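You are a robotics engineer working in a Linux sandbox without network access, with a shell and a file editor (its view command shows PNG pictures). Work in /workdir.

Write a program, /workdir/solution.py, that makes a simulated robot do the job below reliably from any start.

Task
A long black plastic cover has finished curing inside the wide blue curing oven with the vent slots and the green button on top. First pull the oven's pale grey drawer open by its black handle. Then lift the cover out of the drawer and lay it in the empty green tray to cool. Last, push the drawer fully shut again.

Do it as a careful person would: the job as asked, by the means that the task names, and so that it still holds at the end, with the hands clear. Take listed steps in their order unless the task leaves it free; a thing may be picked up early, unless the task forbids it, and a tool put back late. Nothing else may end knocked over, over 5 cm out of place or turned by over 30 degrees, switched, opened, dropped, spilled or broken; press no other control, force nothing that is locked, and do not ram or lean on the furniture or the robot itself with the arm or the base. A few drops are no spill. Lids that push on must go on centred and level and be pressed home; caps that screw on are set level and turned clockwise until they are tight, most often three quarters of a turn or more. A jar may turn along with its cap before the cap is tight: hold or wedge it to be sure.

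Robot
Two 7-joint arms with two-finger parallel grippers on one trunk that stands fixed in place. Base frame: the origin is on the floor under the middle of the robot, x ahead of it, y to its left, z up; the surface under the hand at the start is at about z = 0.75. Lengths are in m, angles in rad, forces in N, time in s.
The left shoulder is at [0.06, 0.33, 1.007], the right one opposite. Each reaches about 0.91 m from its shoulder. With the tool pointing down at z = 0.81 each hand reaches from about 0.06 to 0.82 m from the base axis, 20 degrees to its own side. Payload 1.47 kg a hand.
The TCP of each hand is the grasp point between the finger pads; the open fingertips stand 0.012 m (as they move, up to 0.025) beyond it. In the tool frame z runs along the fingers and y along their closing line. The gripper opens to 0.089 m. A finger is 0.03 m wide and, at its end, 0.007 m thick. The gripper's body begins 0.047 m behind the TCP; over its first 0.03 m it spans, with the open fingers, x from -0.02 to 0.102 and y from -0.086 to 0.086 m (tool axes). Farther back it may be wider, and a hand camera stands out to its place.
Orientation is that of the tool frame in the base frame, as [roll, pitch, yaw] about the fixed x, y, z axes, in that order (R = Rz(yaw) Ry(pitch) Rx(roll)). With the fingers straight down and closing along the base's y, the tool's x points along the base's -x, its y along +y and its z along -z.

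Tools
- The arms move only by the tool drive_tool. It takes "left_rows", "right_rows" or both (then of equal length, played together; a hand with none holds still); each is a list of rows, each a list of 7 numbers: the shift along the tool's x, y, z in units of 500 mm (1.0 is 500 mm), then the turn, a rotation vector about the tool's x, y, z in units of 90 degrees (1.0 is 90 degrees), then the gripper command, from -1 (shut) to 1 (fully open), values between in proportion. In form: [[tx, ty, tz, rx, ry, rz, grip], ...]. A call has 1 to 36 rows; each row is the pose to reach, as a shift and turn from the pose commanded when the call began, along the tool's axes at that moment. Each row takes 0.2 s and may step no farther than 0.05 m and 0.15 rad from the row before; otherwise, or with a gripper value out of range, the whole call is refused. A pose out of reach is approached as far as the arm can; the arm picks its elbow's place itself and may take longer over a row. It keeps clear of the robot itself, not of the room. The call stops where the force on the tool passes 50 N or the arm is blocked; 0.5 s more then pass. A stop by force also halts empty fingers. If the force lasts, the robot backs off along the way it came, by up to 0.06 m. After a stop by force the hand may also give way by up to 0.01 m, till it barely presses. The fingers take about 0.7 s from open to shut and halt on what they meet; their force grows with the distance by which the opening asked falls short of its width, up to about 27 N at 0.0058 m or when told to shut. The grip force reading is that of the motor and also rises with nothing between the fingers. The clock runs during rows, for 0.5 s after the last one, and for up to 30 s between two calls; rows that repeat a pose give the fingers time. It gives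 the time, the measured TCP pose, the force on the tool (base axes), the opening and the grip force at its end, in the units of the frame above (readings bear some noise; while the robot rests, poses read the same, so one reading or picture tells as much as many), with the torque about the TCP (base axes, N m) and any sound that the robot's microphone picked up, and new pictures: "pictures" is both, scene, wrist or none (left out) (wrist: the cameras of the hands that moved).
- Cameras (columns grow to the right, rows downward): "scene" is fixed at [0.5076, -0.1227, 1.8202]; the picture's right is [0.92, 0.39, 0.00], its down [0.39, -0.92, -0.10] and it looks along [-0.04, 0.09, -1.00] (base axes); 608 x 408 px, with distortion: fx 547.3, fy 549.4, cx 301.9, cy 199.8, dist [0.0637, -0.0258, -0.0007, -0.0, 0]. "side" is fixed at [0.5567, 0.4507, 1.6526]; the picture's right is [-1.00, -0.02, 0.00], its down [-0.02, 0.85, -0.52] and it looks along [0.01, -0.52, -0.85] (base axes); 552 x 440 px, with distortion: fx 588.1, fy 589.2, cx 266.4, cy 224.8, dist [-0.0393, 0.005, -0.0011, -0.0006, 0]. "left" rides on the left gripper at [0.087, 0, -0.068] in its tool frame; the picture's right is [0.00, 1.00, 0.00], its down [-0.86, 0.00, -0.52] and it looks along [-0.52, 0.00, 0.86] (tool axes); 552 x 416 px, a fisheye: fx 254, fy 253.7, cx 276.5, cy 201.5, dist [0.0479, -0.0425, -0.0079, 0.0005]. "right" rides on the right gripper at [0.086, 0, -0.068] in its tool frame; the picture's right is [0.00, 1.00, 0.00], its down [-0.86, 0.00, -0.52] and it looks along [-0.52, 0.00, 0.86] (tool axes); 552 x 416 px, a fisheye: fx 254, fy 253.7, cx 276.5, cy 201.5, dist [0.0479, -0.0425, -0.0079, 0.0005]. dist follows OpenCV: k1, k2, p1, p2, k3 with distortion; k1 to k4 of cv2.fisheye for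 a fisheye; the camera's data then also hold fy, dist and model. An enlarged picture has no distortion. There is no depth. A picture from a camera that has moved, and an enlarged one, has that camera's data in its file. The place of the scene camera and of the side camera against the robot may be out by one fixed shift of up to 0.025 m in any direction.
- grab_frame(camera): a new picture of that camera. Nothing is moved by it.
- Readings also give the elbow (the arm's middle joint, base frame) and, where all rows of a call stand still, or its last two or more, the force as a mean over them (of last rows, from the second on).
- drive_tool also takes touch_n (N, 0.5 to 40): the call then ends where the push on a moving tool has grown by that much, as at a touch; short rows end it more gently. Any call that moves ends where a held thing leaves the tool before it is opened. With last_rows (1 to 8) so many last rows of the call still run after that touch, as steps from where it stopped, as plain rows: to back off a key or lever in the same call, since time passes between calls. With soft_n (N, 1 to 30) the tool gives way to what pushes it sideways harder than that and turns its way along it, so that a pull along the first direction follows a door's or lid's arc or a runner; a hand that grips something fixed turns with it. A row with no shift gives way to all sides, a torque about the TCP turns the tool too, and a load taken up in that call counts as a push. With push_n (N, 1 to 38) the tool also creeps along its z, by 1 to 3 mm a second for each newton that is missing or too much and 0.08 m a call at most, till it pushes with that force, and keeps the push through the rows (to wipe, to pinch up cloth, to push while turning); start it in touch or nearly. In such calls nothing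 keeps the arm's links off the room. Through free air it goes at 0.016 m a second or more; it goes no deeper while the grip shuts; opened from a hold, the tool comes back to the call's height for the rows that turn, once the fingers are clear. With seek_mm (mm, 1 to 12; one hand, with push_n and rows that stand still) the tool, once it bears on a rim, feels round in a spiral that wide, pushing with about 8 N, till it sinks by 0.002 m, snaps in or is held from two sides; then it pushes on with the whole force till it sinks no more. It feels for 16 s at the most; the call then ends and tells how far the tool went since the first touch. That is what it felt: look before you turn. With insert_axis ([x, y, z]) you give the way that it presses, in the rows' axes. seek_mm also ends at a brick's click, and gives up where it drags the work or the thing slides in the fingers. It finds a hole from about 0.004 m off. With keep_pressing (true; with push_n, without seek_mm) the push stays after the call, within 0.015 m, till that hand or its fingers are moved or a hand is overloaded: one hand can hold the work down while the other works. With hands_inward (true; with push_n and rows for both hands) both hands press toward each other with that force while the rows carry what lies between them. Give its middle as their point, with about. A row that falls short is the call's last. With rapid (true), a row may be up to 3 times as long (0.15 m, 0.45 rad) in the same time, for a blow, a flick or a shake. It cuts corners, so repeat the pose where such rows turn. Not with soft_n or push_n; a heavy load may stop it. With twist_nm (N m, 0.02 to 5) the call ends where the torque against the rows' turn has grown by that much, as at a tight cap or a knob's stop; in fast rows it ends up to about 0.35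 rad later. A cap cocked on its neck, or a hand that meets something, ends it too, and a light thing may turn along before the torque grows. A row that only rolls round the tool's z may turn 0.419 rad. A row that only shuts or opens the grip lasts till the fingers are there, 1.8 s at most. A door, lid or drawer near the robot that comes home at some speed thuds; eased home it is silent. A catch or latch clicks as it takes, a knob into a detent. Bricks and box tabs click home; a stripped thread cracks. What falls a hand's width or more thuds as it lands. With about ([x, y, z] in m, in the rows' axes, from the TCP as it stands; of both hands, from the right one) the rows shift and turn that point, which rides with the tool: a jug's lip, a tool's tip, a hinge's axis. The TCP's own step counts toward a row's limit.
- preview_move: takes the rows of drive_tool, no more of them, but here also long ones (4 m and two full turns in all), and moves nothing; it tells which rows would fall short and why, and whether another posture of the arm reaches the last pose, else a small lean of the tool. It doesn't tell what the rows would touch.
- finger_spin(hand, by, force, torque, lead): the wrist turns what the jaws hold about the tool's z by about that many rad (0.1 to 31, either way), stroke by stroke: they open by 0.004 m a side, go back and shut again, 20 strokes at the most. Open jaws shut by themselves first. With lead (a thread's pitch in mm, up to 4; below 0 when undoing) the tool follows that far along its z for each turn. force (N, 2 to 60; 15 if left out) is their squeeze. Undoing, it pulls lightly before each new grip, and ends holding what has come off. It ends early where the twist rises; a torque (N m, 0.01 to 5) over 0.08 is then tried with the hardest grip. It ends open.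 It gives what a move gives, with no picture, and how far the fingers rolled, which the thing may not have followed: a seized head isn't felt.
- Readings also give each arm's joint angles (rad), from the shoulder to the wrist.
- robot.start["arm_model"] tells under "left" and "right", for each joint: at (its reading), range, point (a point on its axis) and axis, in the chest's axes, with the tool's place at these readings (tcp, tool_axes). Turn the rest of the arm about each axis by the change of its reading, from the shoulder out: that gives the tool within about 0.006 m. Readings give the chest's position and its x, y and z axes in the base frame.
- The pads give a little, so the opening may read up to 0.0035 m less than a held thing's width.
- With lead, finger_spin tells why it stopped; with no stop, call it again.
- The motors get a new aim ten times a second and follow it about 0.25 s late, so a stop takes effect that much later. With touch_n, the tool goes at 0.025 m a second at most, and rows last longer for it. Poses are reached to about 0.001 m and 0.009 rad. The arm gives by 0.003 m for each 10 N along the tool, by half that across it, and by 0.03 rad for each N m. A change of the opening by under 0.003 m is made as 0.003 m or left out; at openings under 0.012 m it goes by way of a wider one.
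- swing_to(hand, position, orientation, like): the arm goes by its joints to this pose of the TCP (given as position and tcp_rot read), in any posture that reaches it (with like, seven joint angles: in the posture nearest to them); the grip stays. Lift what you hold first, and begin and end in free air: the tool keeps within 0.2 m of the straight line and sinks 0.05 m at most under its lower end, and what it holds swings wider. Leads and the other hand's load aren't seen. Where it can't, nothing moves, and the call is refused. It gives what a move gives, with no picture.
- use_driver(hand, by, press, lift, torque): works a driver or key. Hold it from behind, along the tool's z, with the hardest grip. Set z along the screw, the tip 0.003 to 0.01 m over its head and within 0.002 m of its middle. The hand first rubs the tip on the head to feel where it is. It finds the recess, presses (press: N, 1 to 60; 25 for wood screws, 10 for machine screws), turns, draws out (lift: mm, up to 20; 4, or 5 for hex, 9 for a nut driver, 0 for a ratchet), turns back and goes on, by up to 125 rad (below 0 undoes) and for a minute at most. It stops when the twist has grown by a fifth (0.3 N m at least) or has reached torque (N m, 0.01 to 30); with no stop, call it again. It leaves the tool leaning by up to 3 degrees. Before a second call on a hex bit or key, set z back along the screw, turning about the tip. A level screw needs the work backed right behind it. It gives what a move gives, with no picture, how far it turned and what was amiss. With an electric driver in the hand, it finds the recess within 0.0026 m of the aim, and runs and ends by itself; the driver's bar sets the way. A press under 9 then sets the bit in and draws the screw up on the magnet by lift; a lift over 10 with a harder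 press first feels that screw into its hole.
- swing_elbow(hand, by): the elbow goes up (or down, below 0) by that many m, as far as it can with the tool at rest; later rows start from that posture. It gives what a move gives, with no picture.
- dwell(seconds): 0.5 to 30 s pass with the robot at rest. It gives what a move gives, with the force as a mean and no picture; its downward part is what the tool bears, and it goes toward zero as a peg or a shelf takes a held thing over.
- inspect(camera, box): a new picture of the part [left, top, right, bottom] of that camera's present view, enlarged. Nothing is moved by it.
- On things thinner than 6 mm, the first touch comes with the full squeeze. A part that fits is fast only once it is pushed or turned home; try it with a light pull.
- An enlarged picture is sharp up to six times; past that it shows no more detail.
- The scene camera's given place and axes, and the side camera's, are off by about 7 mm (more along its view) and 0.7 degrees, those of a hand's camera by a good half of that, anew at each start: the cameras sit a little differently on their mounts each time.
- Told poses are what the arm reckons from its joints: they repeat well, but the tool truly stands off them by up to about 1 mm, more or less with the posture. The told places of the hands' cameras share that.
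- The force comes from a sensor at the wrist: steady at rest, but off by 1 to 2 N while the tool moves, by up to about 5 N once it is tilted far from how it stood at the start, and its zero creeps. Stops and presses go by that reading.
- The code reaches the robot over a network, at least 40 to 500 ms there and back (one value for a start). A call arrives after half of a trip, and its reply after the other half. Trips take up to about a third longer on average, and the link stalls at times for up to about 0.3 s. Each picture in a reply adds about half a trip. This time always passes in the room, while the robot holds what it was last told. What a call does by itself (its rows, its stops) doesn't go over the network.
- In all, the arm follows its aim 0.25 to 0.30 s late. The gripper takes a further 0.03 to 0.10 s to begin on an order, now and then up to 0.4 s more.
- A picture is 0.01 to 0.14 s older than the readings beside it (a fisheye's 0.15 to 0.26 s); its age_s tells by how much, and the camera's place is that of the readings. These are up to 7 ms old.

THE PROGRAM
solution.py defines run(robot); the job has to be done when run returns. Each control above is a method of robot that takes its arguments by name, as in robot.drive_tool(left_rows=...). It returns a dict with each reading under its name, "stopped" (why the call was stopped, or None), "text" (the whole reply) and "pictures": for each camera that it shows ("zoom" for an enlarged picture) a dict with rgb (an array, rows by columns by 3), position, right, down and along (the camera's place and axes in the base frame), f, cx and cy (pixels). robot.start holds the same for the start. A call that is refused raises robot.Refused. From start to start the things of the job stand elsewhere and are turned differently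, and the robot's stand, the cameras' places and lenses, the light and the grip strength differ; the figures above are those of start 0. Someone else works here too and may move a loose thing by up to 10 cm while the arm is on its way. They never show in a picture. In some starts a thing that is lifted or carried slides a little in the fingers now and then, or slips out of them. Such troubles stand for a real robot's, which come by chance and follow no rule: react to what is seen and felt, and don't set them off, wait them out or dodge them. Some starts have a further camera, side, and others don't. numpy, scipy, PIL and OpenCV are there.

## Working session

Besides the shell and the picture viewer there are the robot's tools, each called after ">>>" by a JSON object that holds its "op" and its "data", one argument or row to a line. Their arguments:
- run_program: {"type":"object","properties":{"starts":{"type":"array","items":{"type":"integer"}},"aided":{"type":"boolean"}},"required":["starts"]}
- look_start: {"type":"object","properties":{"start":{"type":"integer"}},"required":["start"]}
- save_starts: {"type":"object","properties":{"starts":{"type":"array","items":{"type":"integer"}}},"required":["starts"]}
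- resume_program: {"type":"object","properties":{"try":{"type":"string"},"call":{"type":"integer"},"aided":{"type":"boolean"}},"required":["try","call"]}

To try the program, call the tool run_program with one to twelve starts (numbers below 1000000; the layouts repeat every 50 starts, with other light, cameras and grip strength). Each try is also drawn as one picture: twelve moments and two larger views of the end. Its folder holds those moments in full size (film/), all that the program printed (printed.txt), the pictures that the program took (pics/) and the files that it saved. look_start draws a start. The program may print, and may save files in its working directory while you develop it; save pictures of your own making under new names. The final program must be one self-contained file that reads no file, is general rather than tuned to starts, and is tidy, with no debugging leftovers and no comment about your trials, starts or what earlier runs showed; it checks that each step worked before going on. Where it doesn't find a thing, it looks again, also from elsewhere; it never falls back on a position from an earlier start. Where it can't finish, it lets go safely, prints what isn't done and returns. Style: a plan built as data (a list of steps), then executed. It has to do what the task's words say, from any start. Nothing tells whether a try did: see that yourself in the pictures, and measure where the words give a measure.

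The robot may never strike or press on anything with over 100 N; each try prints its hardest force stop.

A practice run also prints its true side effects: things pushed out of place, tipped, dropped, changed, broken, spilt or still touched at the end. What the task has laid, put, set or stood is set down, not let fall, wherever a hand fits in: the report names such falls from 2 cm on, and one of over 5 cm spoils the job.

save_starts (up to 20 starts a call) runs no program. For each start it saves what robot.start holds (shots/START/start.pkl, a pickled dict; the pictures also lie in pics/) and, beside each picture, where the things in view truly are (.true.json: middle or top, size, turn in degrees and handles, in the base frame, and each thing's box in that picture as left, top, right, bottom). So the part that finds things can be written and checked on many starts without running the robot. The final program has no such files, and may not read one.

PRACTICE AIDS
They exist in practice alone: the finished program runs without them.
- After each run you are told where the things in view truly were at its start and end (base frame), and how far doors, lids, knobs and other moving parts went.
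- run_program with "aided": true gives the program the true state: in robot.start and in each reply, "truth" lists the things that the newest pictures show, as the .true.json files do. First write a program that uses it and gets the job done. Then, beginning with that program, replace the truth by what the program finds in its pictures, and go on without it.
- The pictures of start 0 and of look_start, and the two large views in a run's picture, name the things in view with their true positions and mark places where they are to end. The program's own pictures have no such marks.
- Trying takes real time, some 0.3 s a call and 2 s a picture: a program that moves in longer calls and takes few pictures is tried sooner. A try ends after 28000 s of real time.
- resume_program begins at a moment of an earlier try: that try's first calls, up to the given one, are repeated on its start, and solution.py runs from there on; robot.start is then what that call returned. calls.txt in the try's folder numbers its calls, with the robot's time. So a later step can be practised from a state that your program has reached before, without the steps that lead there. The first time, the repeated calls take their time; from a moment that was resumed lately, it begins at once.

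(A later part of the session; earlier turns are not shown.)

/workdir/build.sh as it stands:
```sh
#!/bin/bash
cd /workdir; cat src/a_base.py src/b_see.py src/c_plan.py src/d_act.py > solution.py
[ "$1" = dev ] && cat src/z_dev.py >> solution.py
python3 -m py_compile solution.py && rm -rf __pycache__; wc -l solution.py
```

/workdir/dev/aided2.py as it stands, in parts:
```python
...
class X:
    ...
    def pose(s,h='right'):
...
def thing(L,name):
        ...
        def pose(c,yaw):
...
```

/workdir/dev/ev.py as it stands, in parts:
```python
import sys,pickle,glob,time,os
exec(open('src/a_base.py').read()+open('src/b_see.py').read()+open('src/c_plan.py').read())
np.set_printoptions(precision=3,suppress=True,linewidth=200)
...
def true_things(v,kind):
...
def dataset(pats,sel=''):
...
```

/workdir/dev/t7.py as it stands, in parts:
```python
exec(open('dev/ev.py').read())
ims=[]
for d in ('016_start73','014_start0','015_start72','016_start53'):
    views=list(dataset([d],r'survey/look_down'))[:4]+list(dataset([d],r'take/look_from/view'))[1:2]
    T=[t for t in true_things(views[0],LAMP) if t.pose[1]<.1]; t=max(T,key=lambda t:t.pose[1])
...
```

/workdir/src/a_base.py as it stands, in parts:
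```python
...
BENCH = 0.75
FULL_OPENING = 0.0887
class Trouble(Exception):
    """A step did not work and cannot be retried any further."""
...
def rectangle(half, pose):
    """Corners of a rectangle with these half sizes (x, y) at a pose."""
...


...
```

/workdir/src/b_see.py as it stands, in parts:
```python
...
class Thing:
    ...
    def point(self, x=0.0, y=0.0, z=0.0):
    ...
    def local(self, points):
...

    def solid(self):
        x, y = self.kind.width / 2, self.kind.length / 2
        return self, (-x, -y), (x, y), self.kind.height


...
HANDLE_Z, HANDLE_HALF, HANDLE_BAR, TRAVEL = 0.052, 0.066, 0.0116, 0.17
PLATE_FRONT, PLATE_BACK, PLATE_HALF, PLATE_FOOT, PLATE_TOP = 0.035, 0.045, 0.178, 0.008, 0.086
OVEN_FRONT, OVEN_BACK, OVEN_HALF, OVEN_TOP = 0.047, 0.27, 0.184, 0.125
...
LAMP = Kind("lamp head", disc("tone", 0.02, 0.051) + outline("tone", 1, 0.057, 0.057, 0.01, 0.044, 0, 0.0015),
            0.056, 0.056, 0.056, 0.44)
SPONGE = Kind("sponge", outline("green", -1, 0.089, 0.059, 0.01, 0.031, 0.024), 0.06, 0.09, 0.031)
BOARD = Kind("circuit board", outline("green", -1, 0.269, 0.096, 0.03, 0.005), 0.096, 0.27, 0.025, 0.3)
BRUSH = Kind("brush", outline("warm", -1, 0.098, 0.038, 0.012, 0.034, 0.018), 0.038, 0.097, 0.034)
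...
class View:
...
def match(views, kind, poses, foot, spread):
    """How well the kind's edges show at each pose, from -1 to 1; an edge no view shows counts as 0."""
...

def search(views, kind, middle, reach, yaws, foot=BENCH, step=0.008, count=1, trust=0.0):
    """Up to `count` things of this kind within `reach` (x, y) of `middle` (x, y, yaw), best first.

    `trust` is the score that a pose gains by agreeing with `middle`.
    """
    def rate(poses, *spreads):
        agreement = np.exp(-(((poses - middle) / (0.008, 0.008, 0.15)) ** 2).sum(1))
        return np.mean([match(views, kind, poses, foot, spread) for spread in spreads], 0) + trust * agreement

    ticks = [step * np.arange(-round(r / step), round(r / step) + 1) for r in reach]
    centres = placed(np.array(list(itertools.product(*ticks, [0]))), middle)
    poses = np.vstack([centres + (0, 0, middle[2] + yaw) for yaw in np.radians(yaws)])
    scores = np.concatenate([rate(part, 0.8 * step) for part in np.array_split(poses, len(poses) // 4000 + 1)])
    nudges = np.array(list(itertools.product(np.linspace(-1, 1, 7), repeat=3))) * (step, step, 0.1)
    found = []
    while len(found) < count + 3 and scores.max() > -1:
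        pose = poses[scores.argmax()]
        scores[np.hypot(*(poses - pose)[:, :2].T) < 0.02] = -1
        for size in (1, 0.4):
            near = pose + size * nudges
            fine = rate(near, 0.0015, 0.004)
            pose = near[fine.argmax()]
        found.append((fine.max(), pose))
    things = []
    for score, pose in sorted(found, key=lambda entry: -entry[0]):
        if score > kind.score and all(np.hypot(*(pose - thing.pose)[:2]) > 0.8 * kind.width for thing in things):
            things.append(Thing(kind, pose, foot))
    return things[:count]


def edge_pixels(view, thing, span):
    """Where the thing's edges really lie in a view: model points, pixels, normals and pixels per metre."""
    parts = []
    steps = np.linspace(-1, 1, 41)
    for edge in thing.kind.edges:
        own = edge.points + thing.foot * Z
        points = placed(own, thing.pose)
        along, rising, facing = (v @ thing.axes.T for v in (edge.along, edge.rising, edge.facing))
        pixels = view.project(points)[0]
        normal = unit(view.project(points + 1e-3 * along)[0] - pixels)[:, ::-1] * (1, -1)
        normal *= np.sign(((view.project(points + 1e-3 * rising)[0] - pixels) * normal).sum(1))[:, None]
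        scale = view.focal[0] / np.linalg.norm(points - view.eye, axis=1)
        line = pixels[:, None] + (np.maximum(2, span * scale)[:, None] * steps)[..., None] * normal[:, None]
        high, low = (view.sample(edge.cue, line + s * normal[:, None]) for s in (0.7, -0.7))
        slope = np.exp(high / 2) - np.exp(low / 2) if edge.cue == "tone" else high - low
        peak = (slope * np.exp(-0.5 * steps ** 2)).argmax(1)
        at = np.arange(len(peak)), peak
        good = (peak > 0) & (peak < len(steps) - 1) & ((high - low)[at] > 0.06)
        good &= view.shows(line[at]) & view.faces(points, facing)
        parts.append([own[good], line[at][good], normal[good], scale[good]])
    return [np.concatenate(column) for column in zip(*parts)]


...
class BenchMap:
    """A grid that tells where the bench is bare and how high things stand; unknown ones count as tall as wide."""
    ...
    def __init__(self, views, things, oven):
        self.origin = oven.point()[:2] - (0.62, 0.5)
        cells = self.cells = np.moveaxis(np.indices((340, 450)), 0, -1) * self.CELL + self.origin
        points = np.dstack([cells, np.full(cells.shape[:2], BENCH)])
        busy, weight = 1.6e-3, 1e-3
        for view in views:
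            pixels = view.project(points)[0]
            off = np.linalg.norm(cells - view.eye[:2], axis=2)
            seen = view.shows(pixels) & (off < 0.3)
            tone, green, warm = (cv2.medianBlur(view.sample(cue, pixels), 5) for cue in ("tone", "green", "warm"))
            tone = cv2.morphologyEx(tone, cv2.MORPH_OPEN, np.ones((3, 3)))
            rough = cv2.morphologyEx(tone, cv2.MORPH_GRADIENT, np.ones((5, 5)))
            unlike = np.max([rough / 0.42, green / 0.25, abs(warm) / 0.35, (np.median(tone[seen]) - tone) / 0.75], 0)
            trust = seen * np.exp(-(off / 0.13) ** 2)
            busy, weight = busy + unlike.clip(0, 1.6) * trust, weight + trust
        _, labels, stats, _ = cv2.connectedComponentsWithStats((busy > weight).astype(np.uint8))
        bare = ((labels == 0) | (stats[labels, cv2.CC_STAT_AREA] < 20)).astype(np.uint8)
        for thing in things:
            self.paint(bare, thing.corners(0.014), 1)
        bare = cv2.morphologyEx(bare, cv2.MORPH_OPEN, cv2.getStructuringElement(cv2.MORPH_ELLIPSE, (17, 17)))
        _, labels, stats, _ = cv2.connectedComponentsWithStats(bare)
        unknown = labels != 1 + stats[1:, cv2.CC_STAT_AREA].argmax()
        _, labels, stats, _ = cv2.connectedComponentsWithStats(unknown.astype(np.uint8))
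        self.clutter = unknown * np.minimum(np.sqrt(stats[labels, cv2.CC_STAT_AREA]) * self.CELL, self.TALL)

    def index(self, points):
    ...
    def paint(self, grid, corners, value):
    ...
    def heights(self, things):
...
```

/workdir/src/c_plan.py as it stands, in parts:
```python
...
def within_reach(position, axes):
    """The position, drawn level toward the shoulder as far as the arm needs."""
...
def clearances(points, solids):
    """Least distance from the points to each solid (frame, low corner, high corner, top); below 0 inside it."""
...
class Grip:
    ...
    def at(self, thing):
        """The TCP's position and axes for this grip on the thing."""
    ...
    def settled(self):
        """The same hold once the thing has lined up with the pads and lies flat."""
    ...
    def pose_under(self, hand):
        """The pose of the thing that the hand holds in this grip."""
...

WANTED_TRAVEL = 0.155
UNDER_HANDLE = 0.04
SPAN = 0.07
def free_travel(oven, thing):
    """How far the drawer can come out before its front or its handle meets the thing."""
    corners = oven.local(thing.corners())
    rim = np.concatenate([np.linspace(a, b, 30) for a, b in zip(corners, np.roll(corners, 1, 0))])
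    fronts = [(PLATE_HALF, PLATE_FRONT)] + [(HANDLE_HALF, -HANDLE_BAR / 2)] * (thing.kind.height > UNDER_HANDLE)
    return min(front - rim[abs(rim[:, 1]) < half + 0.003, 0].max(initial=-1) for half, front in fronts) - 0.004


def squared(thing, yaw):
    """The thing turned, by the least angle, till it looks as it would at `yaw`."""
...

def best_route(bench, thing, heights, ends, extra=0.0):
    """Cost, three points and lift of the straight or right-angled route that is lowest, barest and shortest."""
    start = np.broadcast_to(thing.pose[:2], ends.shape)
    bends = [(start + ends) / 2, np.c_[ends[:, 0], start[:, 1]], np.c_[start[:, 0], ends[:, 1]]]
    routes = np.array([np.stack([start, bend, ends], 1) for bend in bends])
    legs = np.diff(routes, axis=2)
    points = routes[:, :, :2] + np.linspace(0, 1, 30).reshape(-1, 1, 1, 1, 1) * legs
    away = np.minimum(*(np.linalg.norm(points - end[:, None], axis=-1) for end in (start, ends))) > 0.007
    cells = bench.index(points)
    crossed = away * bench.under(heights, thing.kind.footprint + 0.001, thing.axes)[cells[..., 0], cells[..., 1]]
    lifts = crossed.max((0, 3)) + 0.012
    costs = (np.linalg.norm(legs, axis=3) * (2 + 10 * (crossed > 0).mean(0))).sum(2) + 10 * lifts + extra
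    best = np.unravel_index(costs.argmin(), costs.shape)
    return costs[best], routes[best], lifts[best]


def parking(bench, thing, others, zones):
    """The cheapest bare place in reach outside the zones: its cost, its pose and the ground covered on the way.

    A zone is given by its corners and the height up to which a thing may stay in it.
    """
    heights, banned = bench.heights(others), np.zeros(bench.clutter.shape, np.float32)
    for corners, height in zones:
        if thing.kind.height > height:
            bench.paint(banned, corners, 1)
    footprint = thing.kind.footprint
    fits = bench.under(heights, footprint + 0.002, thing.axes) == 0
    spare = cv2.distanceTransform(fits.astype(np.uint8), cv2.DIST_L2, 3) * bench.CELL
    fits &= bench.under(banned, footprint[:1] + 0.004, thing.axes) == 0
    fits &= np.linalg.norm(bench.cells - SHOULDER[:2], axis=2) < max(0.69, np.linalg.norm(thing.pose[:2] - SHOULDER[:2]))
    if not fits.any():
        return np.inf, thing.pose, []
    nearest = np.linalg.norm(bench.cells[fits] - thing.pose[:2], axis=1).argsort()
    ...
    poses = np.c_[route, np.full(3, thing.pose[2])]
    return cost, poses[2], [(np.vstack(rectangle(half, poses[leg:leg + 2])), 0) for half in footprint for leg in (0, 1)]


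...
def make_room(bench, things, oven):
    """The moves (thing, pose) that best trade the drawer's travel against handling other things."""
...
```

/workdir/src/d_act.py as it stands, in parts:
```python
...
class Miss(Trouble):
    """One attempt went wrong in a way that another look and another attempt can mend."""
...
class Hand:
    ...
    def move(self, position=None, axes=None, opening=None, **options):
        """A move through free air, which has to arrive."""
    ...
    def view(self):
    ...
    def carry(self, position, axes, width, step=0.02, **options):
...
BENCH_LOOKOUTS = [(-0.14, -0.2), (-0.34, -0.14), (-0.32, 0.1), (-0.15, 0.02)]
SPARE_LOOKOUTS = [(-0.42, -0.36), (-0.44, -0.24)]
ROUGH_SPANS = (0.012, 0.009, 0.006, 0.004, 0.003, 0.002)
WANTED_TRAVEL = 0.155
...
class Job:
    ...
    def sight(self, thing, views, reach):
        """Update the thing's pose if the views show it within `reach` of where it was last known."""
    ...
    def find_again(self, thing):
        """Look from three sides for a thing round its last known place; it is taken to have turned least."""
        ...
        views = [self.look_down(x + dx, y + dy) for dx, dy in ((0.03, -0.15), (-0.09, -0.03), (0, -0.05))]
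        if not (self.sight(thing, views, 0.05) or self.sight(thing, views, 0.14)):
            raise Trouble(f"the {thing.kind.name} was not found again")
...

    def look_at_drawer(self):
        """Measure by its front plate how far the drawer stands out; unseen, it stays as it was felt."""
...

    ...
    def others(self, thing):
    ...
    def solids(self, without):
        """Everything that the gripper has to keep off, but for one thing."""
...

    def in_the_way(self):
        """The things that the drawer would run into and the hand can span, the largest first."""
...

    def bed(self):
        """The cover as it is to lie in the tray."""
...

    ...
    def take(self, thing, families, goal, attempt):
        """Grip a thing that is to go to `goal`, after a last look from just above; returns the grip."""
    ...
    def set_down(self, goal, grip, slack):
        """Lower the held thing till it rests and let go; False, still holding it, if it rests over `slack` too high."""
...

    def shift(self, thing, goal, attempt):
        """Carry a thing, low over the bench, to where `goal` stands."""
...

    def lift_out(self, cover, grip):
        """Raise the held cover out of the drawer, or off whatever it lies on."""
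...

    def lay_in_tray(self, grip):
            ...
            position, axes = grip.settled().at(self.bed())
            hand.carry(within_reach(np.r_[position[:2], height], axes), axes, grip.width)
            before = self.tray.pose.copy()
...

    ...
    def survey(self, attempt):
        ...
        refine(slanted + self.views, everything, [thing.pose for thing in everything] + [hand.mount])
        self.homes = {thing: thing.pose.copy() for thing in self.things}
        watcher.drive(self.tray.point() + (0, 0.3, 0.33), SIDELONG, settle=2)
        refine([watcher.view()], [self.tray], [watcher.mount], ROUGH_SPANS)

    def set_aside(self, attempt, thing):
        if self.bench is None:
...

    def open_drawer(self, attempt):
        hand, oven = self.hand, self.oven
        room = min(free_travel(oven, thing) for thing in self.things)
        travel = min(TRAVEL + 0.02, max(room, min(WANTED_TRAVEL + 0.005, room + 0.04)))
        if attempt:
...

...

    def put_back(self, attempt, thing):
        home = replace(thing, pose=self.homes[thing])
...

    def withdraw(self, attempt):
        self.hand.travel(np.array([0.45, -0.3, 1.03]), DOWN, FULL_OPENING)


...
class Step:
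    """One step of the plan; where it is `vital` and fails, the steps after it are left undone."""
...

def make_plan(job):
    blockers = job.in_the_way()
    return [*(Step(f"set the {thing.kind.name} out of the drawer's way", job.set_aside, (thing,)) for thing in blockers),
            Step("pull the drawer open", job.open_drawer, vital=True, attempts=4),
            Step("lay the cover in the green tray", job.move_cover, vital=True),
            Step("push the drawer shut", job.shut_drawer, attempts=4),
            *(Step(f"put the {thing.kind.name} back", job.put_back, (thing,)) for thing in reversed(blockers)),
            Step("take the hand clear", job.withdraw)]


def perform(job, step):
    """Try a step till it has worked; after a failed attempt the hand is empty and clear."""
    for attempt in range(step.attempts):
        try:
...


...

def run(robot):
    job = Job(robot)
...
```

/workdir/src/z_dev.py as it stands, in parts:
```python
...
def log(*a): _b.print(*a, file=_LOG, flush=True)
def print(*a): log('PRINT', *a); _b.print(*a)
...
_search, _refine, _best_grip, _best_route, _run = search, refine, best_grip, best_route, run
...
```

View /workdir/dev/a.png

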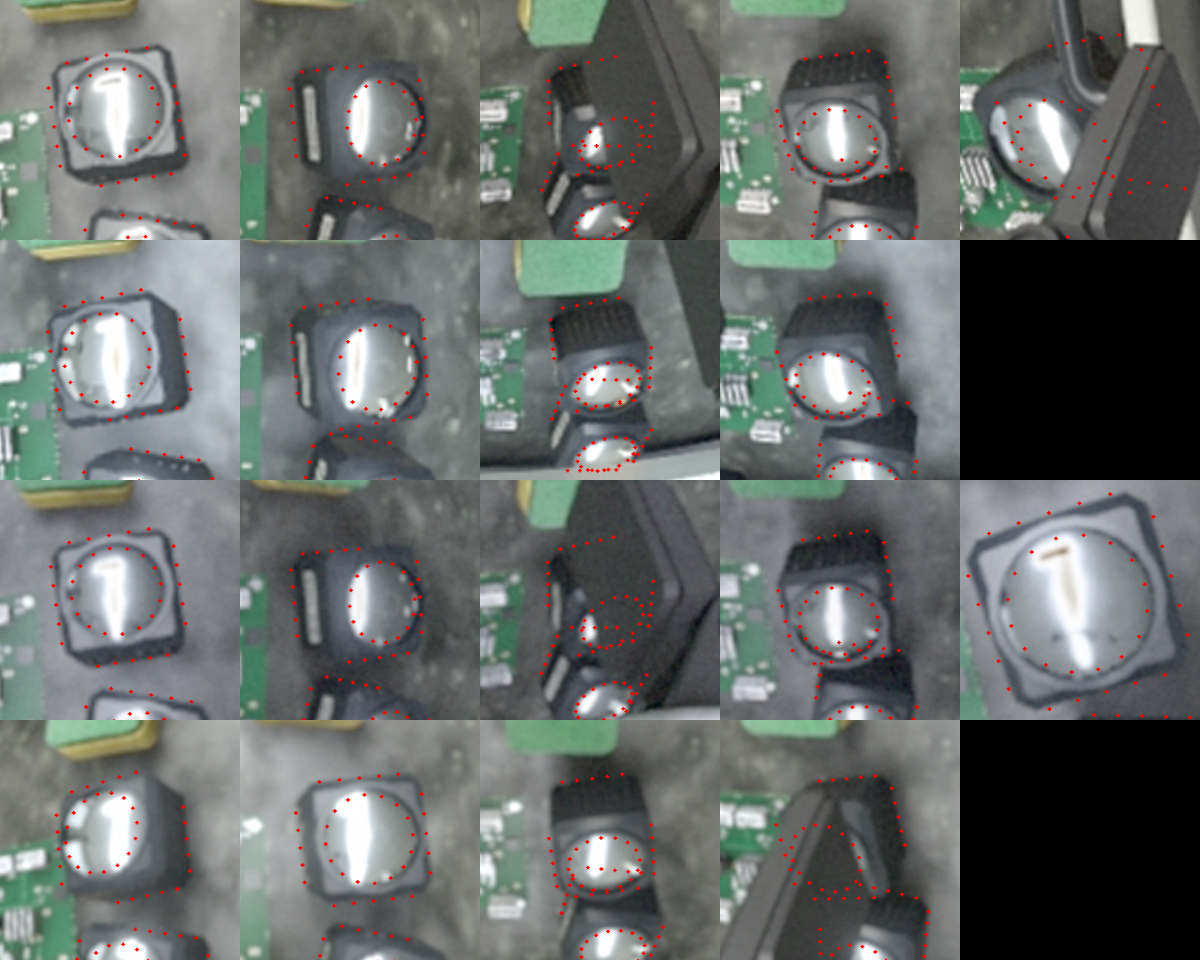

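```bash
cd /workdir && cp src/b_see.py dev/b_see_old.py && python3 - <<'EOF'
def between(path, start, end, new):
    s=open(path).read(); i=s.index(start); j=s.index(end,i) if end else len(s); open(path,'w').write(s[:i]+new+s[j:])
between('src/b_see.py',"    poses = np.vstack([centres +","    things = []\n    for score",'''    poses = np.array([centres + (0, 0, middle[2] + yaw) for yaw in np.radians(yaws)])
    scores = np.array([rate(layer, 0.8 * step) for layer in poses])
    leaders = scores.max(0).argsort()[-16 * count:]
    seeds = poses[scores.argmax(0)[leaders], leaders]
    nudges = np.array(list(itertools.product((-1, 0, 1), repeat=3))) * (step / 2, step / 2, 0.07)
    for size in (1, 0.7, 0.5, 0.3, 0.15):
        near = seeds[:, None] + size * nudges
        scores = rate(near.reshape(-1, 3), 0.0015, 0.004).reshape(len(seeds), -1)
        seeds = near[np.arange(len(seeds)), scores.argmax(1)]
''')
s=open('src/b_see.py').read().replace("for score, pose in sorted(found, key=lambda entry: -entry[0]):","for score, pose in sorted(zip(scores.max(1), seeds), key=lambda entry: -entry[0]):"); open('src/b_see.py','w').write(s)
EOF
cat > dev/t8.py <<'EOF'
exec(open('dev/ev.py').read())
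new=search; s=open('dev/b_see_old.py').read(); exec(s[s.index('def search('):s.index('def edge_pixels')]); old=search
rng=np.random.default_rng(0); R={'old':[],'new':[]}; F={'old':[],'new':[]}
for d in sorted(x[5:] for p in sys.argv[1:] for x in glob.glob('runs/'+p)):
    views=list(dataset([d],r'survey/look_down'))[:4]
    T=[t for t in true_things(views[0],LAMP) if t.pose[1]<.1]; mid=np.mean([t.pose for t in T],0)*(1,1,0)
    for rep in range(3):
        m=mid+rng.uniform(-1,1,3)*(.006,.006,.13); m0=views[0].mount+rng.normal(0,1,6)*(.0007,.0007,.0007,.001,.001,.001)
        for v in views: v.mount=m0
        for name,f in (('old',old),('new',new)):
            r=f(views,replace(LAMP,score=-1),m,(.09,.12),range(-45,45,15),step=.006,count=4)
            sc=[sum(match(views,LAMP,t.pose[None],BENCH,x)[0] for x in (.0015,.004))/2 for t in r]
            for t in T:
                e=[np.hypot(*(t.pose-u.pose)[:2]) for u in r]; k=int(np.argmin(e)); R[name].append((sc[k],e[k]*1e3,abs((r[k].pose[2]-t.pose[2]+np.pi/4)%(np.pi/2)-np.pi/4)*57.3))
            F[name]+=[s for s,u in zip(sc,r) if min(np.hypot(*(t.pose-u.pose)[:2]) for t in T)>.025]
for k in R: print(k,len(R[k]),np.percentile(R[k],[0,3,10,50,90,97,100],axis=0).T.round(2).tolist(),'false',np.percentile(F[k]+[0],[50,90,100]))
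EOF
time OMP_NUM_THREADS=1 python3 dev/t8.py '014_*' '015_*' '016_*'
```

```text
old 102 [[0.34, 0.43, 0.49, 0.57, 0.64, 0.65, 0.66], [0.08, 0.47, 0.75, 2.04, 3.39, 4.07, 4.66], [0.03, 0.26, 0.41, 1.47, 4.62, 10.83, 31.28]] false [0.257 0.318 0.447]
new 102 [[0.44, 0.46, 0.5, 0.58, 0.64, 0.65, 0.66], [0.2, 0.41, 0.66, 2.07, 3.3, 4.01, 4.18], [0.01, 0.17, 0.41, 1.02, 2.81, 3.54, 10.62]] false [0.259 0.319 0.448]
real	1m53.411s
user	1m53.314s
sys	0m0.068s
```

```bash
cd /workdir && python3 - <<'EOF'
def sub(path, old, new):
    s=open(path).read(); assert s.count(old)==1,(path,old[:60],s.count(old)); open(path,'w').write(s.replace(old,new))
def between(path, start, end, new):
    s=open(path).read(); i=s.index(start); j=s.index(end,i) if end else len(s); open(path,'w').write(s[:i]+new+s[j:])
A,B,C,D,Z=('src/'+n for n in('a_base.py','b_see.py','c_plan.py','d_act.py','z_dev.py'))
sub(B,'0.056, 0.056, 0.056, 0.44)','0.056, 0.056, 0.056, 0.4)')
sub(B,'0.096, 0.27, 0.025, 0.3)','0.096, 0.27, 0.025, 0.35)')
sub(B,'    def solid(self):','''    def rim(self):
        corners = self.corners()
        return np.concatenate([np.linspace(a, b, 30) for a, b in zip(corners, np.roll(corners, 1, 0))])

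    def solid(self):''')
sub(C,'''    corners = oven.local(thing.corners())
    rim = np.concatenate([np.linspace(a, b, 30) for a, b in zip(corners, np.roll(corners, 1, 0))])
''','''    rim = oven.local(thing.rim())
''')
sub(B,'''        unknown = labels != 1 + stats[1:, cv2.CC_STAT_AREA].argmax()
        _, labels, stats, _ = cv2.connectedComponentsWithStats(unknown.astype(np.uint8))
''','''        unknown = (labels != 1 + stats[1:, cv2.CC_STAT_AREA].argmax()).astype(np.uint8)
        for front, half in ((PLATE_FRONT - 0.025, OVEN_HALF), (-HANDLE_BAR / 2, HANDLE_HALF)):
            self.paint(unknown, np.array([oven.point(x, y) for x in (front, OVEN_BACK) for y in (-half, half)]), 1)
        _, labels, stats, _ = cv2.connectedComponentsWithStats(unknown)
''')
sub(C,'(np.vstack(rectangle(half, poses[leg:leg + 2])), 0) for half in footprint for leg in (0, 1)]','(np.vstack(rectangle(half + 0.002, poses[leg:leg + 2])), 0) for half in footprint for leg in (0, 1)]')
sub(D,'SPARE_LOOKOUTS = [(-0.42, -0.36), (-0.44, -0.24)]\n','')
sub(D,'WANTED_TRAVEL = 0.155\n','')
between(D,'        if not (self.sight(thing, views, 0.05) or','    def look_at_drawer','''        if not self.sight(thing, views, 0.14):
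            raise Trouble(f"the {thing.kind.name} was not found again")
        period = np.radians(thing.kind.period)
        thing.pose[2] -= period * np.round((thing.pose[2] - self.homes[thing][2]) / period)

''')
between(D,'    def in_the_way(self):','    def bed(self):','')
between(D,'    def shift(self, thing, goal, attempt):','    def lift_out','')
between(D,'    def set_aside(self, attempt, thing):','    def open_drawer','''    def relocate(self, attempt, thing, pose, tolerance):
        """Carry a thing, low over the bench, to a pose, unless it is already that near to it."""
        hand, name, goal = self.hand, thing.kind.name, replace(thing, pose=pose)
        if attempt:
            self.find_again(thing)
        if np.linalg.norm(thing.corners() - goal.corners(), axis=1).max() < tolerance:
            return
        if clearances(goal.rim(), self.solids(thing)).min() < 0 or free_travel(self.oven, goal) < self.drawn:
            raise Trouble(f"the place for the {name} is not free")
        grip = self.take(thing, [straddles], goal, attempt)
        carried = squared(replace(goal, pose=np.r_[grip.pose_under(hand)[:2], pose[2]]), self.oven.pose[2])
        _, route, lift = best_route(self.bench, carried, self.bench.heights(self.others(thing)), pose[None, :2])
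        try:
            for waypoint, step in zip(np.c_[route, (carried.pose[2], carried.pose[2], pose[2])], (0.01, 0.02, 0.02)):
                position, axes = grip.settled().at(replace(goal, pose=waypoint))
                hand.carry(position + lift * Z, axes, grip.width, step)
            if not self.set_down(goal, grip, 0.03):
                raise Miss(f"the {name} does not rest on the bench there")
        finally:
            thing.pose = grip.pose_under(hand)
        hand.move(opening=FULL_OPENING, settle=2)
        if not self.sight(thing, [hand.view()], 0.02) or np.linalg.norm(thing.corners() - goal.corners(), axis=1).max() > 0.015:
            raise Miss(f"the {name} is not where it was put")

''')
between(D,'    def put_back(self, attempt, thing):','    def withdraw','')
sub(D,'''        self.homes = {thing: thing.pose.copy() for thing in self.things}
''','''        self.homes = {thing: thing.pose.copy() for thing in self.things}
        self.bench = BenchMap(self.views, self.things, self.oven)
''')
sub(D,'min(WANTED_TRAVEL + 0.005, room + 0.04)','min(WANTED_TRAVEL, room + 0.04)')
between(D,'def make_plan(job):','def perform','''def make_plan(job):
    moves = make_room(job.bench, job.things, job.oven)
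    aside = [Step(f"set the {thing.kind.name} aside", job.relocate, (thing, pose, 0.005)) for thing, pose in moves]
    back = [Step(f"put the {thing.kind.name} back", job.relocate, (thing, job.homes[thing], 0.012)) for thing, _ in moves]
    return [*aside,
            Step("pull the drawer open", job.open_drawer, vital=True, attempts=4),
            Step("lay the cover in the green tray", job.move_cover, vital=True),
            Step("push the drawer shut", job.shut_drawer, attempts=4),
            *reversed(back),
            Step("take the hand clear", job.withdraw)]


''')
sub(D,'hand.carry(within_reach(np.r_[position[:2], height], axes), axes, grip.width)','hand.carry(within_reach(np.r_[position[:2], height], axes), axes, grip.width, 0.03)')
between(Z,'def best_route(','def run(','''def best_route(bench, thing, heights, ends, *a):
    r = _best_route(bench, thing, heights, ends, *a)
    if len(ends) == 1:
        log('ROUTE', thing.kind.name, r[1].round(3).tolist(), round(float(r[2]), 3)); cv2.imwrite('map.png', (255 - heights * 2000).astype(np.uint8)[::-1, ::-1])
    return r
''')
EOF
./build.sh dev; OMP_NUM_THREADS=1 python3 dev/t5.py 014_start21 015_start51 015_start56 015_start64 015_start72 016_start73 015_start75 016_start76 016_start79
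```

```text
1178 solution.py
014_start21 6 0.095 -> 0.157 [('brush', [-70, -17], 0.012), ('pad', [-62, 21], 0.012), ('lamp ', [87, -133], 0.012), ('lamp ', [-25, -49], 0.012)] 2.4s
015_start51 6 0.108 -> 0.165 [('brush', [-62, 11], 0.012), ('pad', [-59, 23], 0.012), ('lamp ', [86, -132], 0.012), ('lamp ', [-20, -45], 0.012)] 2.5s
015_start56 6 0.104 -> 0.157 [('brush', [-57, -17], 0.012), ('pad', [-53, 21], 0.012), ('lamp ', [92, -132], 0.012), ('lamp ', [-17, -43], 0.012)] 2.2s
015_start64 6 0.149 -> 0.157 [('brush', [-20, 1], 0.012), ('pad', [-16, 19], 0.012)] 1.5s
015_start72 6 0.12 -> 0.157 [('brush', [-41, 0], 0.012), ('pad', [-36, 23], 0.012), ('lamp ', [0, -9], 0.012), ('lamp ', [11, -20], 0.012)] 2.4s
016_start73 6 0.135 -> 0.167 [('brush', [-36, 1], 0.012), ('pad', [-32, 21], 0.012)] 1.0s
015_start75 6 0.116 -> 0.166 [('brush', [-55, 9], 0.012), ('pad', [-51, 23], 0.012), ('lamp ', [104, -133], 0.012), ('lamp ', [-15, -42], 0.012)] 2.4s
016_start76 6 0.098 -> 0.157 [('brush', [-63, -17], 0.012), ('pad', [-59, 23], 0.012), ('lamp ', [87, -132], 0.012), ('lamp ', [-22, -47], 0.012)] 2.3s
016_start79 6 0.095 -> 0.157 [('brush', [-66, -17], 0.012), ('pad', [-62, 23], 0.012), ('lamp ', [89, -132], 0.012), ('lamp ', [-25, -47], 0.012)] 2.2s
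```

>>> {"op": "run_program", "data": {
  "starts": [76,79,72,56],
  "aided": true
}}

```text
start 76: the program ran to its end; ended at 297 s after 185 calls; force stops 0; side effects: none; picture: runs/017_start76/film.png
truly, at the start (base frame, m): curing box drawer middle [0.888, -0.07, 0.784], slid to 0.0 (shut 0.0, open 0.17); black yoke cover middle [0.94, -0.124, 0.78], turned 123.0 degrees; green pass tray top [0.451, 0.1, 0.754], turned 0.0 degrees; green pass tray middle [0.451, 0.1, 0.765], turned 0.0 degrees; driver board middle [0.483, -0.19, 0.762], turned -88.0 degrees; board brush middle [0.641, 0.08, 0.767], turned -90.0 degrees; sponge middle [0.636, -0.045, 0.765]; white-dot hub bearing middle [0.69, 0.265, 0.775], slid to 0.0 (shut 0.0, open 0.007); white-dot spindle hub middle [0.69, 0.265, 0.761], turned -90.0 degrees; alcohol pad middle [0.707, 0.05, 0.757], turned -90.0 degrees; lamp head middle [0.671, -0.225, 0.778], turned -100.0 degrees; lamp head middle [0.661, -0.15, 0.778], turned -82.0 degrees; white spacer middle [0.728, 0.212, 0.768], turned -90.0 degrees; yellow-dot hub bearing middle [0.695, 0.325, 0.775], slid to 0.0 (shut 0.0, open 0.007); yellow-dot spindle hub middle [0.695, 0.325, 0.761], turned -90.0 degrees; white spacer middle [0.749, 0.249, 0.768], turned -90.0 degrees
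truly, at the end (base frame, m): curing box drawer middle [0.888, -0.07, 0.784], slid to -0.0 (shut 0.0, open 0.17); black yoke cover middle [0.452, 0.099, 0.765], turned 90.0 degrees; green pass tray top [0.451, 0.1, 0.754], turned 0.0 degrees; driver board middle [0.483, -0.19, 0.762], turned -88.0 degrees; lamp head middle [0.575, 0.495, 0.778], turned -84.0 degrees; lamp head middle [0.672, -0.225, 0.778], turned -100.0 degrees; lamp head middle [0.662, -0.149, 0.778], turned -83.0 degrees; lamp head middle [0.57, 0.565, 0.778], turned -84.0 degrees; lamp head middle [0.665, 0.485, 0.778], turned -87.0 degrees; red-dot hub bearing middle [0.69, 0.385, 0.775], slid to 0.0 (shut 0.0, open 0.007); yellow-dot hub bearing middle [0.695, 0.325, 0.775], slid to 0.0 (shut 0.0, open 0.007); red-dot spindle hub middle [0.69, 0.385, 0.761], turned -90.0 degrees; lamp head middle [0.66, 0.56, 0.778], turned -101.0 degrees; yellow-dot spindle hub middle [0.695, 0.325, 0.761], turned -90.0 degrees; white-dot hub bearing middle [0.69, 0.265, 0.775], slid to 0.0 (shut 0.0, open 0.007); sponge middle [0.636, -0.045, 0.765]
truly, parts that move: curing box drawer slides from 0 (shut) to 170 (open) mm: 0 at the start, 0 to 156.8 on the way, -0 at the end; white-dot hub bearing slides from 0 (shut) to 7 (open) mm: 0 at the start, 0 to 0 on the way, 0 at the end; yellow-dot hub bearing slides from 0 (shut) to 7 (open) mm: 0 at the start, 0 to 0 on the way, 0 at the end; motor pinion turns from 0 (shut) to 360 (open) degrees: -0 at the start, -0 to -0 on the way, -0 at the end; curing box start button slides from 0 (shut) to 4 (open) mm: -0 at the start, -0 to -0 on the way, -0 at the end; press ram slides from 0 (shut) to 50 (open) mm: 0 at the start, 0 to 0 on the way, 0 at the end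; red-dot hub bearing slides from 0 (shut) to 7 (open) mm: 0 at the start, 0 to 0 on the way, 0 at the end

start 79: the program ran to its end; ended at 312 s after 193 calls; force stops 0; side effects: none; picture: runs/017_start79/film.png
truly, at the start (base frame, m): curing box drawer middle [0.838, -0.07, 0.784], slid to 0.0 (shut 0.0, open 0.17); black yoke cover middle [0.874, -0.036, 0.78], turned -82.0 degrees; green pass tray top [0.404, 0.1, 0.754], turned 0.0 degrees; green pass tray middle [0.404, 0.1, 0.765], turned 0.0 degrees; driver board middle [0.436, -0.19, 0.762], turned -88.0 degrees; board brush middle [0.594, 0.08, 0.767], turned -90.0 degrees; white-dot hub bearing middle [0.64, 0.265, 0.775], slid to 0.0 (shut 0.0, open 0.007); lamp head middle [0.624, -0.225, 0.778], turned -100.0 degrees; lamp head middle [0.614, -0.15, 0.778], turned -82.0 degrees; white-dot spindle hub middle [0.64, 0.265, 0.761], turned -90.0 degrees; sponge middle [0.589, -0.045, 0.765]; white spacer middle [0.678, 0.212, 0.768], turned -90.0 degrees; alcohol pad middle [0.66, 0.05, 0.757], turned -90.0 degrees; yellow-dot hub bearing middle [0.645, 0.325, 0.775], slid to 0.0 (shut 0.0, open 0.007); yellow-dot spindle hub middle [0.645, 0.325, 0.761], turned -90.0 degrees; white spacer middle [0.699, 0.249, 0.768], turned -90.0 degrees
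truly, at the end (base frame, m): curing box drawer middle [0.838, -0.07, 0.784], slid to -0.0 (shut 0.0, open 0.17); black yoke cover middle [0.402, 0.099, 0.765], turned -90.0 degrees; green pass tray top [0.404, 0.1, 0.754], turned 0.0 degrees; driver board middle [0.436, -0.19, 0.762], turned -88.0 degrees; lamp head middle [0.624, -0.224, 0.778], turned -100.0 degrees; lamp head middle [0.615, -0.152, 0.778], turned -82.0 degrees; lamp head middle [0.525, 0.495, 0.778], turned -84.0 degrees; lamp head middle [0.52, 0.565, 0.778], turned -84.0 degrees; lamp head middle [0.615, 0.485, 0.778], turned -87.0 degrees; red-dot hub bearing middle [0.64, 0.385, 0.775], slid to 0.0 (shut 0.0, open 0.007); sponge middle [0.589, -0.045, 0.765]; yellow-dot hub bearing middle [0.645, 0.325, 0.775], slid to 0.0 (shut 0.0, open 0.007); red-dot spindle hub middle [0.64, 0.385, 0.761], turned -90.0 degrees; lamp head middle [0.61, 0.56, 0.778], turned -101.0 degrees; yellow-dot spindle hub middle [0.645, 0.325, 0.761], turned -90.0 degrees; white-dot hub bearing middle [0.64, 0.265, 0.775], slid to 0.0 (shut 0.0, open 0.007)
truly, parts that move: curing box drawer slides from 0 (shut) to 170 (open) mm: 0 at the start, 0 to 159.3 on the way, -0 at the end; white-dot hub bearing slides from 0 (shut) to 7 (open) mm: 0 at the start, 0 to 0 on the way, 0 at the end; yellow-dot hub bearing slides from 0 (shut) to 7 (open) mm: 0 at the start, 0 to 0 on the way, 0 at the end; motor pinion turns from 0 (shut) to 360 (open) degrees: -0 at the start, -0 to -0 on the way, -0 at the end; red-dot hub bearing slides from 0 (shut) to 7 (open) mm: 0 at the start, 0 to 0 on the way, 0 at the end; curing box start button slides from 0 (shut) to 4 (open) mm: -0 at the start, -0 to -0 on the way, -0 at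 the end; press ram slides from 0 (shut) to 50 (open) mm: 0 at the start, 0 to 0 on the way, 0 at the end
put the brush back: the brush is not where it was put

start 72: the program ran to its end; ended at 284 s after 181 calls; force stops 0; side effects: none; picture: runs/017_start72/film.png
truly, at the start (base frame, m): curing box drawer middle [0.938, -0.12, 0.784], slid to 0.0 (shut 0.0, open 0.17); black yoke cover middle [0.988, -0.134, 0.78], turned -116.0 degrees; green pass tray top [0.479, 0.05, 0.754], turned 0.0 degrees; driver board middle [0.511, -0.24, 0.762], turned -88.0 degrees; green pass tray middle [0.479, 0.05, 0.765], turned 0.0 degrees; lamp head middle [0.689, -0.2, 0.778], turned -82.0 degrees; lamp head middle [0.699, -0.275, 0.778], turned -100.0 degrees; sponge middle [0.664, -0.095, 0.765]; board brush middle [0.669, 0.03, 0.767], turned -90.0 degrees; alcohol pad middle [0.735, 0.0, 0.757], turned -90.0 degrees; white-dot hub bearing middle [0.74, 0.215, 0.775], slid to 0.0 (shut 0.0, open 0.007); white-dot spindle hub middle [0.74, 0.215, 0.761], turned -90.0 degrees; white spacer middle [0.778, 0.162, 0.768], turned -90.0 degrees; yellow-dot hub bearing middle [0.745, 0.275, 0.775], slid to 0.0 (shut 0.0, open 0.007); yellow-dot spindle hub middle [0.745, 0.275, 0.761], turned -90.0 degrees; white spacer middle [0.799, 0.199, 0.768], turned -90.0 degrees
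truly, at the end (base frame, m): curing box drawer middle [0.938, -0.12, 0.784], slid to -0.0 (shut 0.0, open 0.17); black yoke cover middle [0.48, 0.05, 0.765], turned -90.0 degrees; green pass tray top [0.479, 0.05, 0.754], turned 0.0 degrees; driver board middle [0.511, -0.24, 0.762], turned -88.0 degrees; lamp head middle [0.625, 0.445, 0.778], turned -84.0 degrees; lamp head middle [0.699, -0.275, 0.778], turned -99.0 degrees; lamp head middle [0.689, -0.201, 0.778], turned -83.0 degrees; lamp head middle [0.62, 0.515, 0.778], turned -84.0 degrees; lamp head middle [0.715, 0.435, 0.778], turned -87.0 degrees; sponge middle [0.664, -0.095, 0.765]; red-dot hub bearing middle [0.74, 0.335, 0.775], slid to 0.0 (shut 0.0, open 0.007); yellow-dot hub bearing middle [0.745, 0.275, 0.775], slid to 0.0 (shut 0.0, open 0.007); red-dot spindle hub middle [0.74, 0.335, 0.761], turned -90.0 degrees; lamp head middle [0.71, 0.51, 0.778], turned -101.0 degrees; yellow-dot spindle hub middle [0.745, 0.275, 0.761], turned -90.0 degrees; white-dot hub bearing middle [0.74, 0.215, 0.775], slid to 0.0 (shut 0.0, open 0.007)
truly, parts that move: curing box drawer slides from 0 (shut) to 170 (open) mm: 0 at the start, 0 to 156.8 on the way, -0 at the end; white-dot hub bearing slides from 0 (shut) to 7 (open) mm: 0 at the start, 0 to 0 on the way, 0 at the end; yellow-dot hub bearing slides from 0 (shut) to 7 (open) mm: 0 at the start, 0 to 0 on the way, 0 at the end; motor pinion turns from 0 (shut) to 360 (open) degrees: -0 at the start, -0 to -0 on the way, -0 at the end; curing box start button slides from 0 (shut) to 4 (open) mm: -0 at the start, -0 to -0 on the way, -0 at the end; press ram slides from 0 (shut) to 50 (open) mm: 0 at the start, 0 to 0 on the way, 0 at the end;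 red-dot hub bearing slides from 0 (shut) to 7 (open) mm: 0 at the start, 0 to 0 on the way, 0 at the end

start 56: the program ran to its end; ended at 328 s after 182 calls; force stops 0; side effects: none; picture: runs/017_start56/film.png
truly, at the start (base frame, m): curing box drawer middle [0.888, -0.12, 0.784], slid to 0.0 (shut 0.0, open 0.17); black yoke cover middle [0.922, -0.096, 0.78], turned -93.0 degrees; green pass tray top [0.447, 0.05, 0.754], turned 0.0 degrees; green pass tray middle [0.447, 0.05, 0.765], turned 0.0 degrees; white-dot hub bearing middle [0.69, 0.215, 0.775], slid to 0.0 (shut 0.0, open 0.007); board brush middle [0.637, 0.03, 0.767], turned -90.0 degrees; white-dot spindle hub middle [0.69, 0.215, 0.761], turned -90.0 degrees; yellow-dot hub bearing middle [0.695, 0.275, 0.775], slid to 0.0 (shut 0.0, open 0.007); driver board middle [0.479, -0.24, 0.762], turned -88.0 degrees; white spacer middle [0.728, 0.162, 0.768], turned -90.0 degrees; yellow-dot spindle hub middle [0.695, 0.275, 0.761], turned -90.0 degrees; red-dot hub bearing middle [0.69, 0.335, 0.775], slid to 0.0 (shut 0.0, open 0.007); white spacer middle [0.737, 0.241, 0.768], turned -90.0 degrees; white spacer middle [0.749, 0.199, 0.768], turned -90.0 degrees; red-dot spindle hub middle [0.69, 0.335, 0.761], turned -90.0 degrees; alcohol pad middle [0.703, 0.0, 0.757], turned -90.0 degrees
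truly, at the end (base frame, m): curing box drawer middle [0.888, -0.12, 0.784], slid to -0.0 (shut 0.0, open 0.17); black yoke cover middle [0.45, 0.05, 0.765], turned -89.0 degrees; green pass tray top [0.447, 0.05, 0.754], turned 0.0 degrees; driver board middle [0.479, -0.24, 0.762], turned -88.0 degrees; lamp head middle [0.669, -0.276, 0.778], turned -99.0 degrees; lamp head middle [0.575, 0.445, 0.778], turned -84.0 degrees; lamp head middle [0.659, -0.2, 0.778], turned -82.0 degrees; sponge middle [0.632, -0.095, 0.765]; lamp head middle [0.665, 0.435, 0.778], turned -87.0 degrees; red-dot hub bearing middle [0.69, 0.335, 0.775], slid to 0.0 (shut 0.0, open 0.007); red-dot spindle hub middle [0.69, 0.335, 0.761], turned -90.0 degrees; yellow-dot spindle hub middle [0.695, 0.275, 0.761], turned -90.0 degrees; white-dot hub bearing middle [0.69, 0.215, 0.775], slid to 0.0 (shut 0.0, open 0.007); white-dot spindle hub middle [0.69, 0.215, 0.761], turned -90.0 degrees; white spacer middle [0.733, 0.302, 0.768], turned -90.0 degrees; white spacer middle [0.747, 0.328, 0.768], turned -90.0 degrees
truly, parts that move: curing box drawer slides from 0 (shut) to 170 (open) mm: 0 at the start, 0 to 154.1 on the way, -0 at the end; white-dot hub bearing slides from 0 (shut) to 7 (open) mm: 0 at the start, 0 to 0 on the way, 0 at the end; yellow-dot hub bearing slides from 0 (shut) to 7 (open) mm: 0 at the start, 0 to 0 on the way, 0 at the end; red-dot hub bearing slides from 0 (shut) to 7 (open) mm: 0 at the start, 0 to 0 on the way, 0 at the end; motor pinion turns from 0 (shut) to 360 (open) degrees: -0 at the start, -0 to -0 on the way, -0 at the end; curing box start button slides from 0 (shut) to 4 (open) mm: -0 at the start, -0 to -0 on the way, -0 at the end; press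 ram slides from 0 (shut) to 50 (open) mm: 0 at the start, 0 to 0 on the way, 0 at the end; press lever turns from 0 (shut) to 110 (open) degrees: -0 at the start, -0 to -0 on the way, -0 at the end
```

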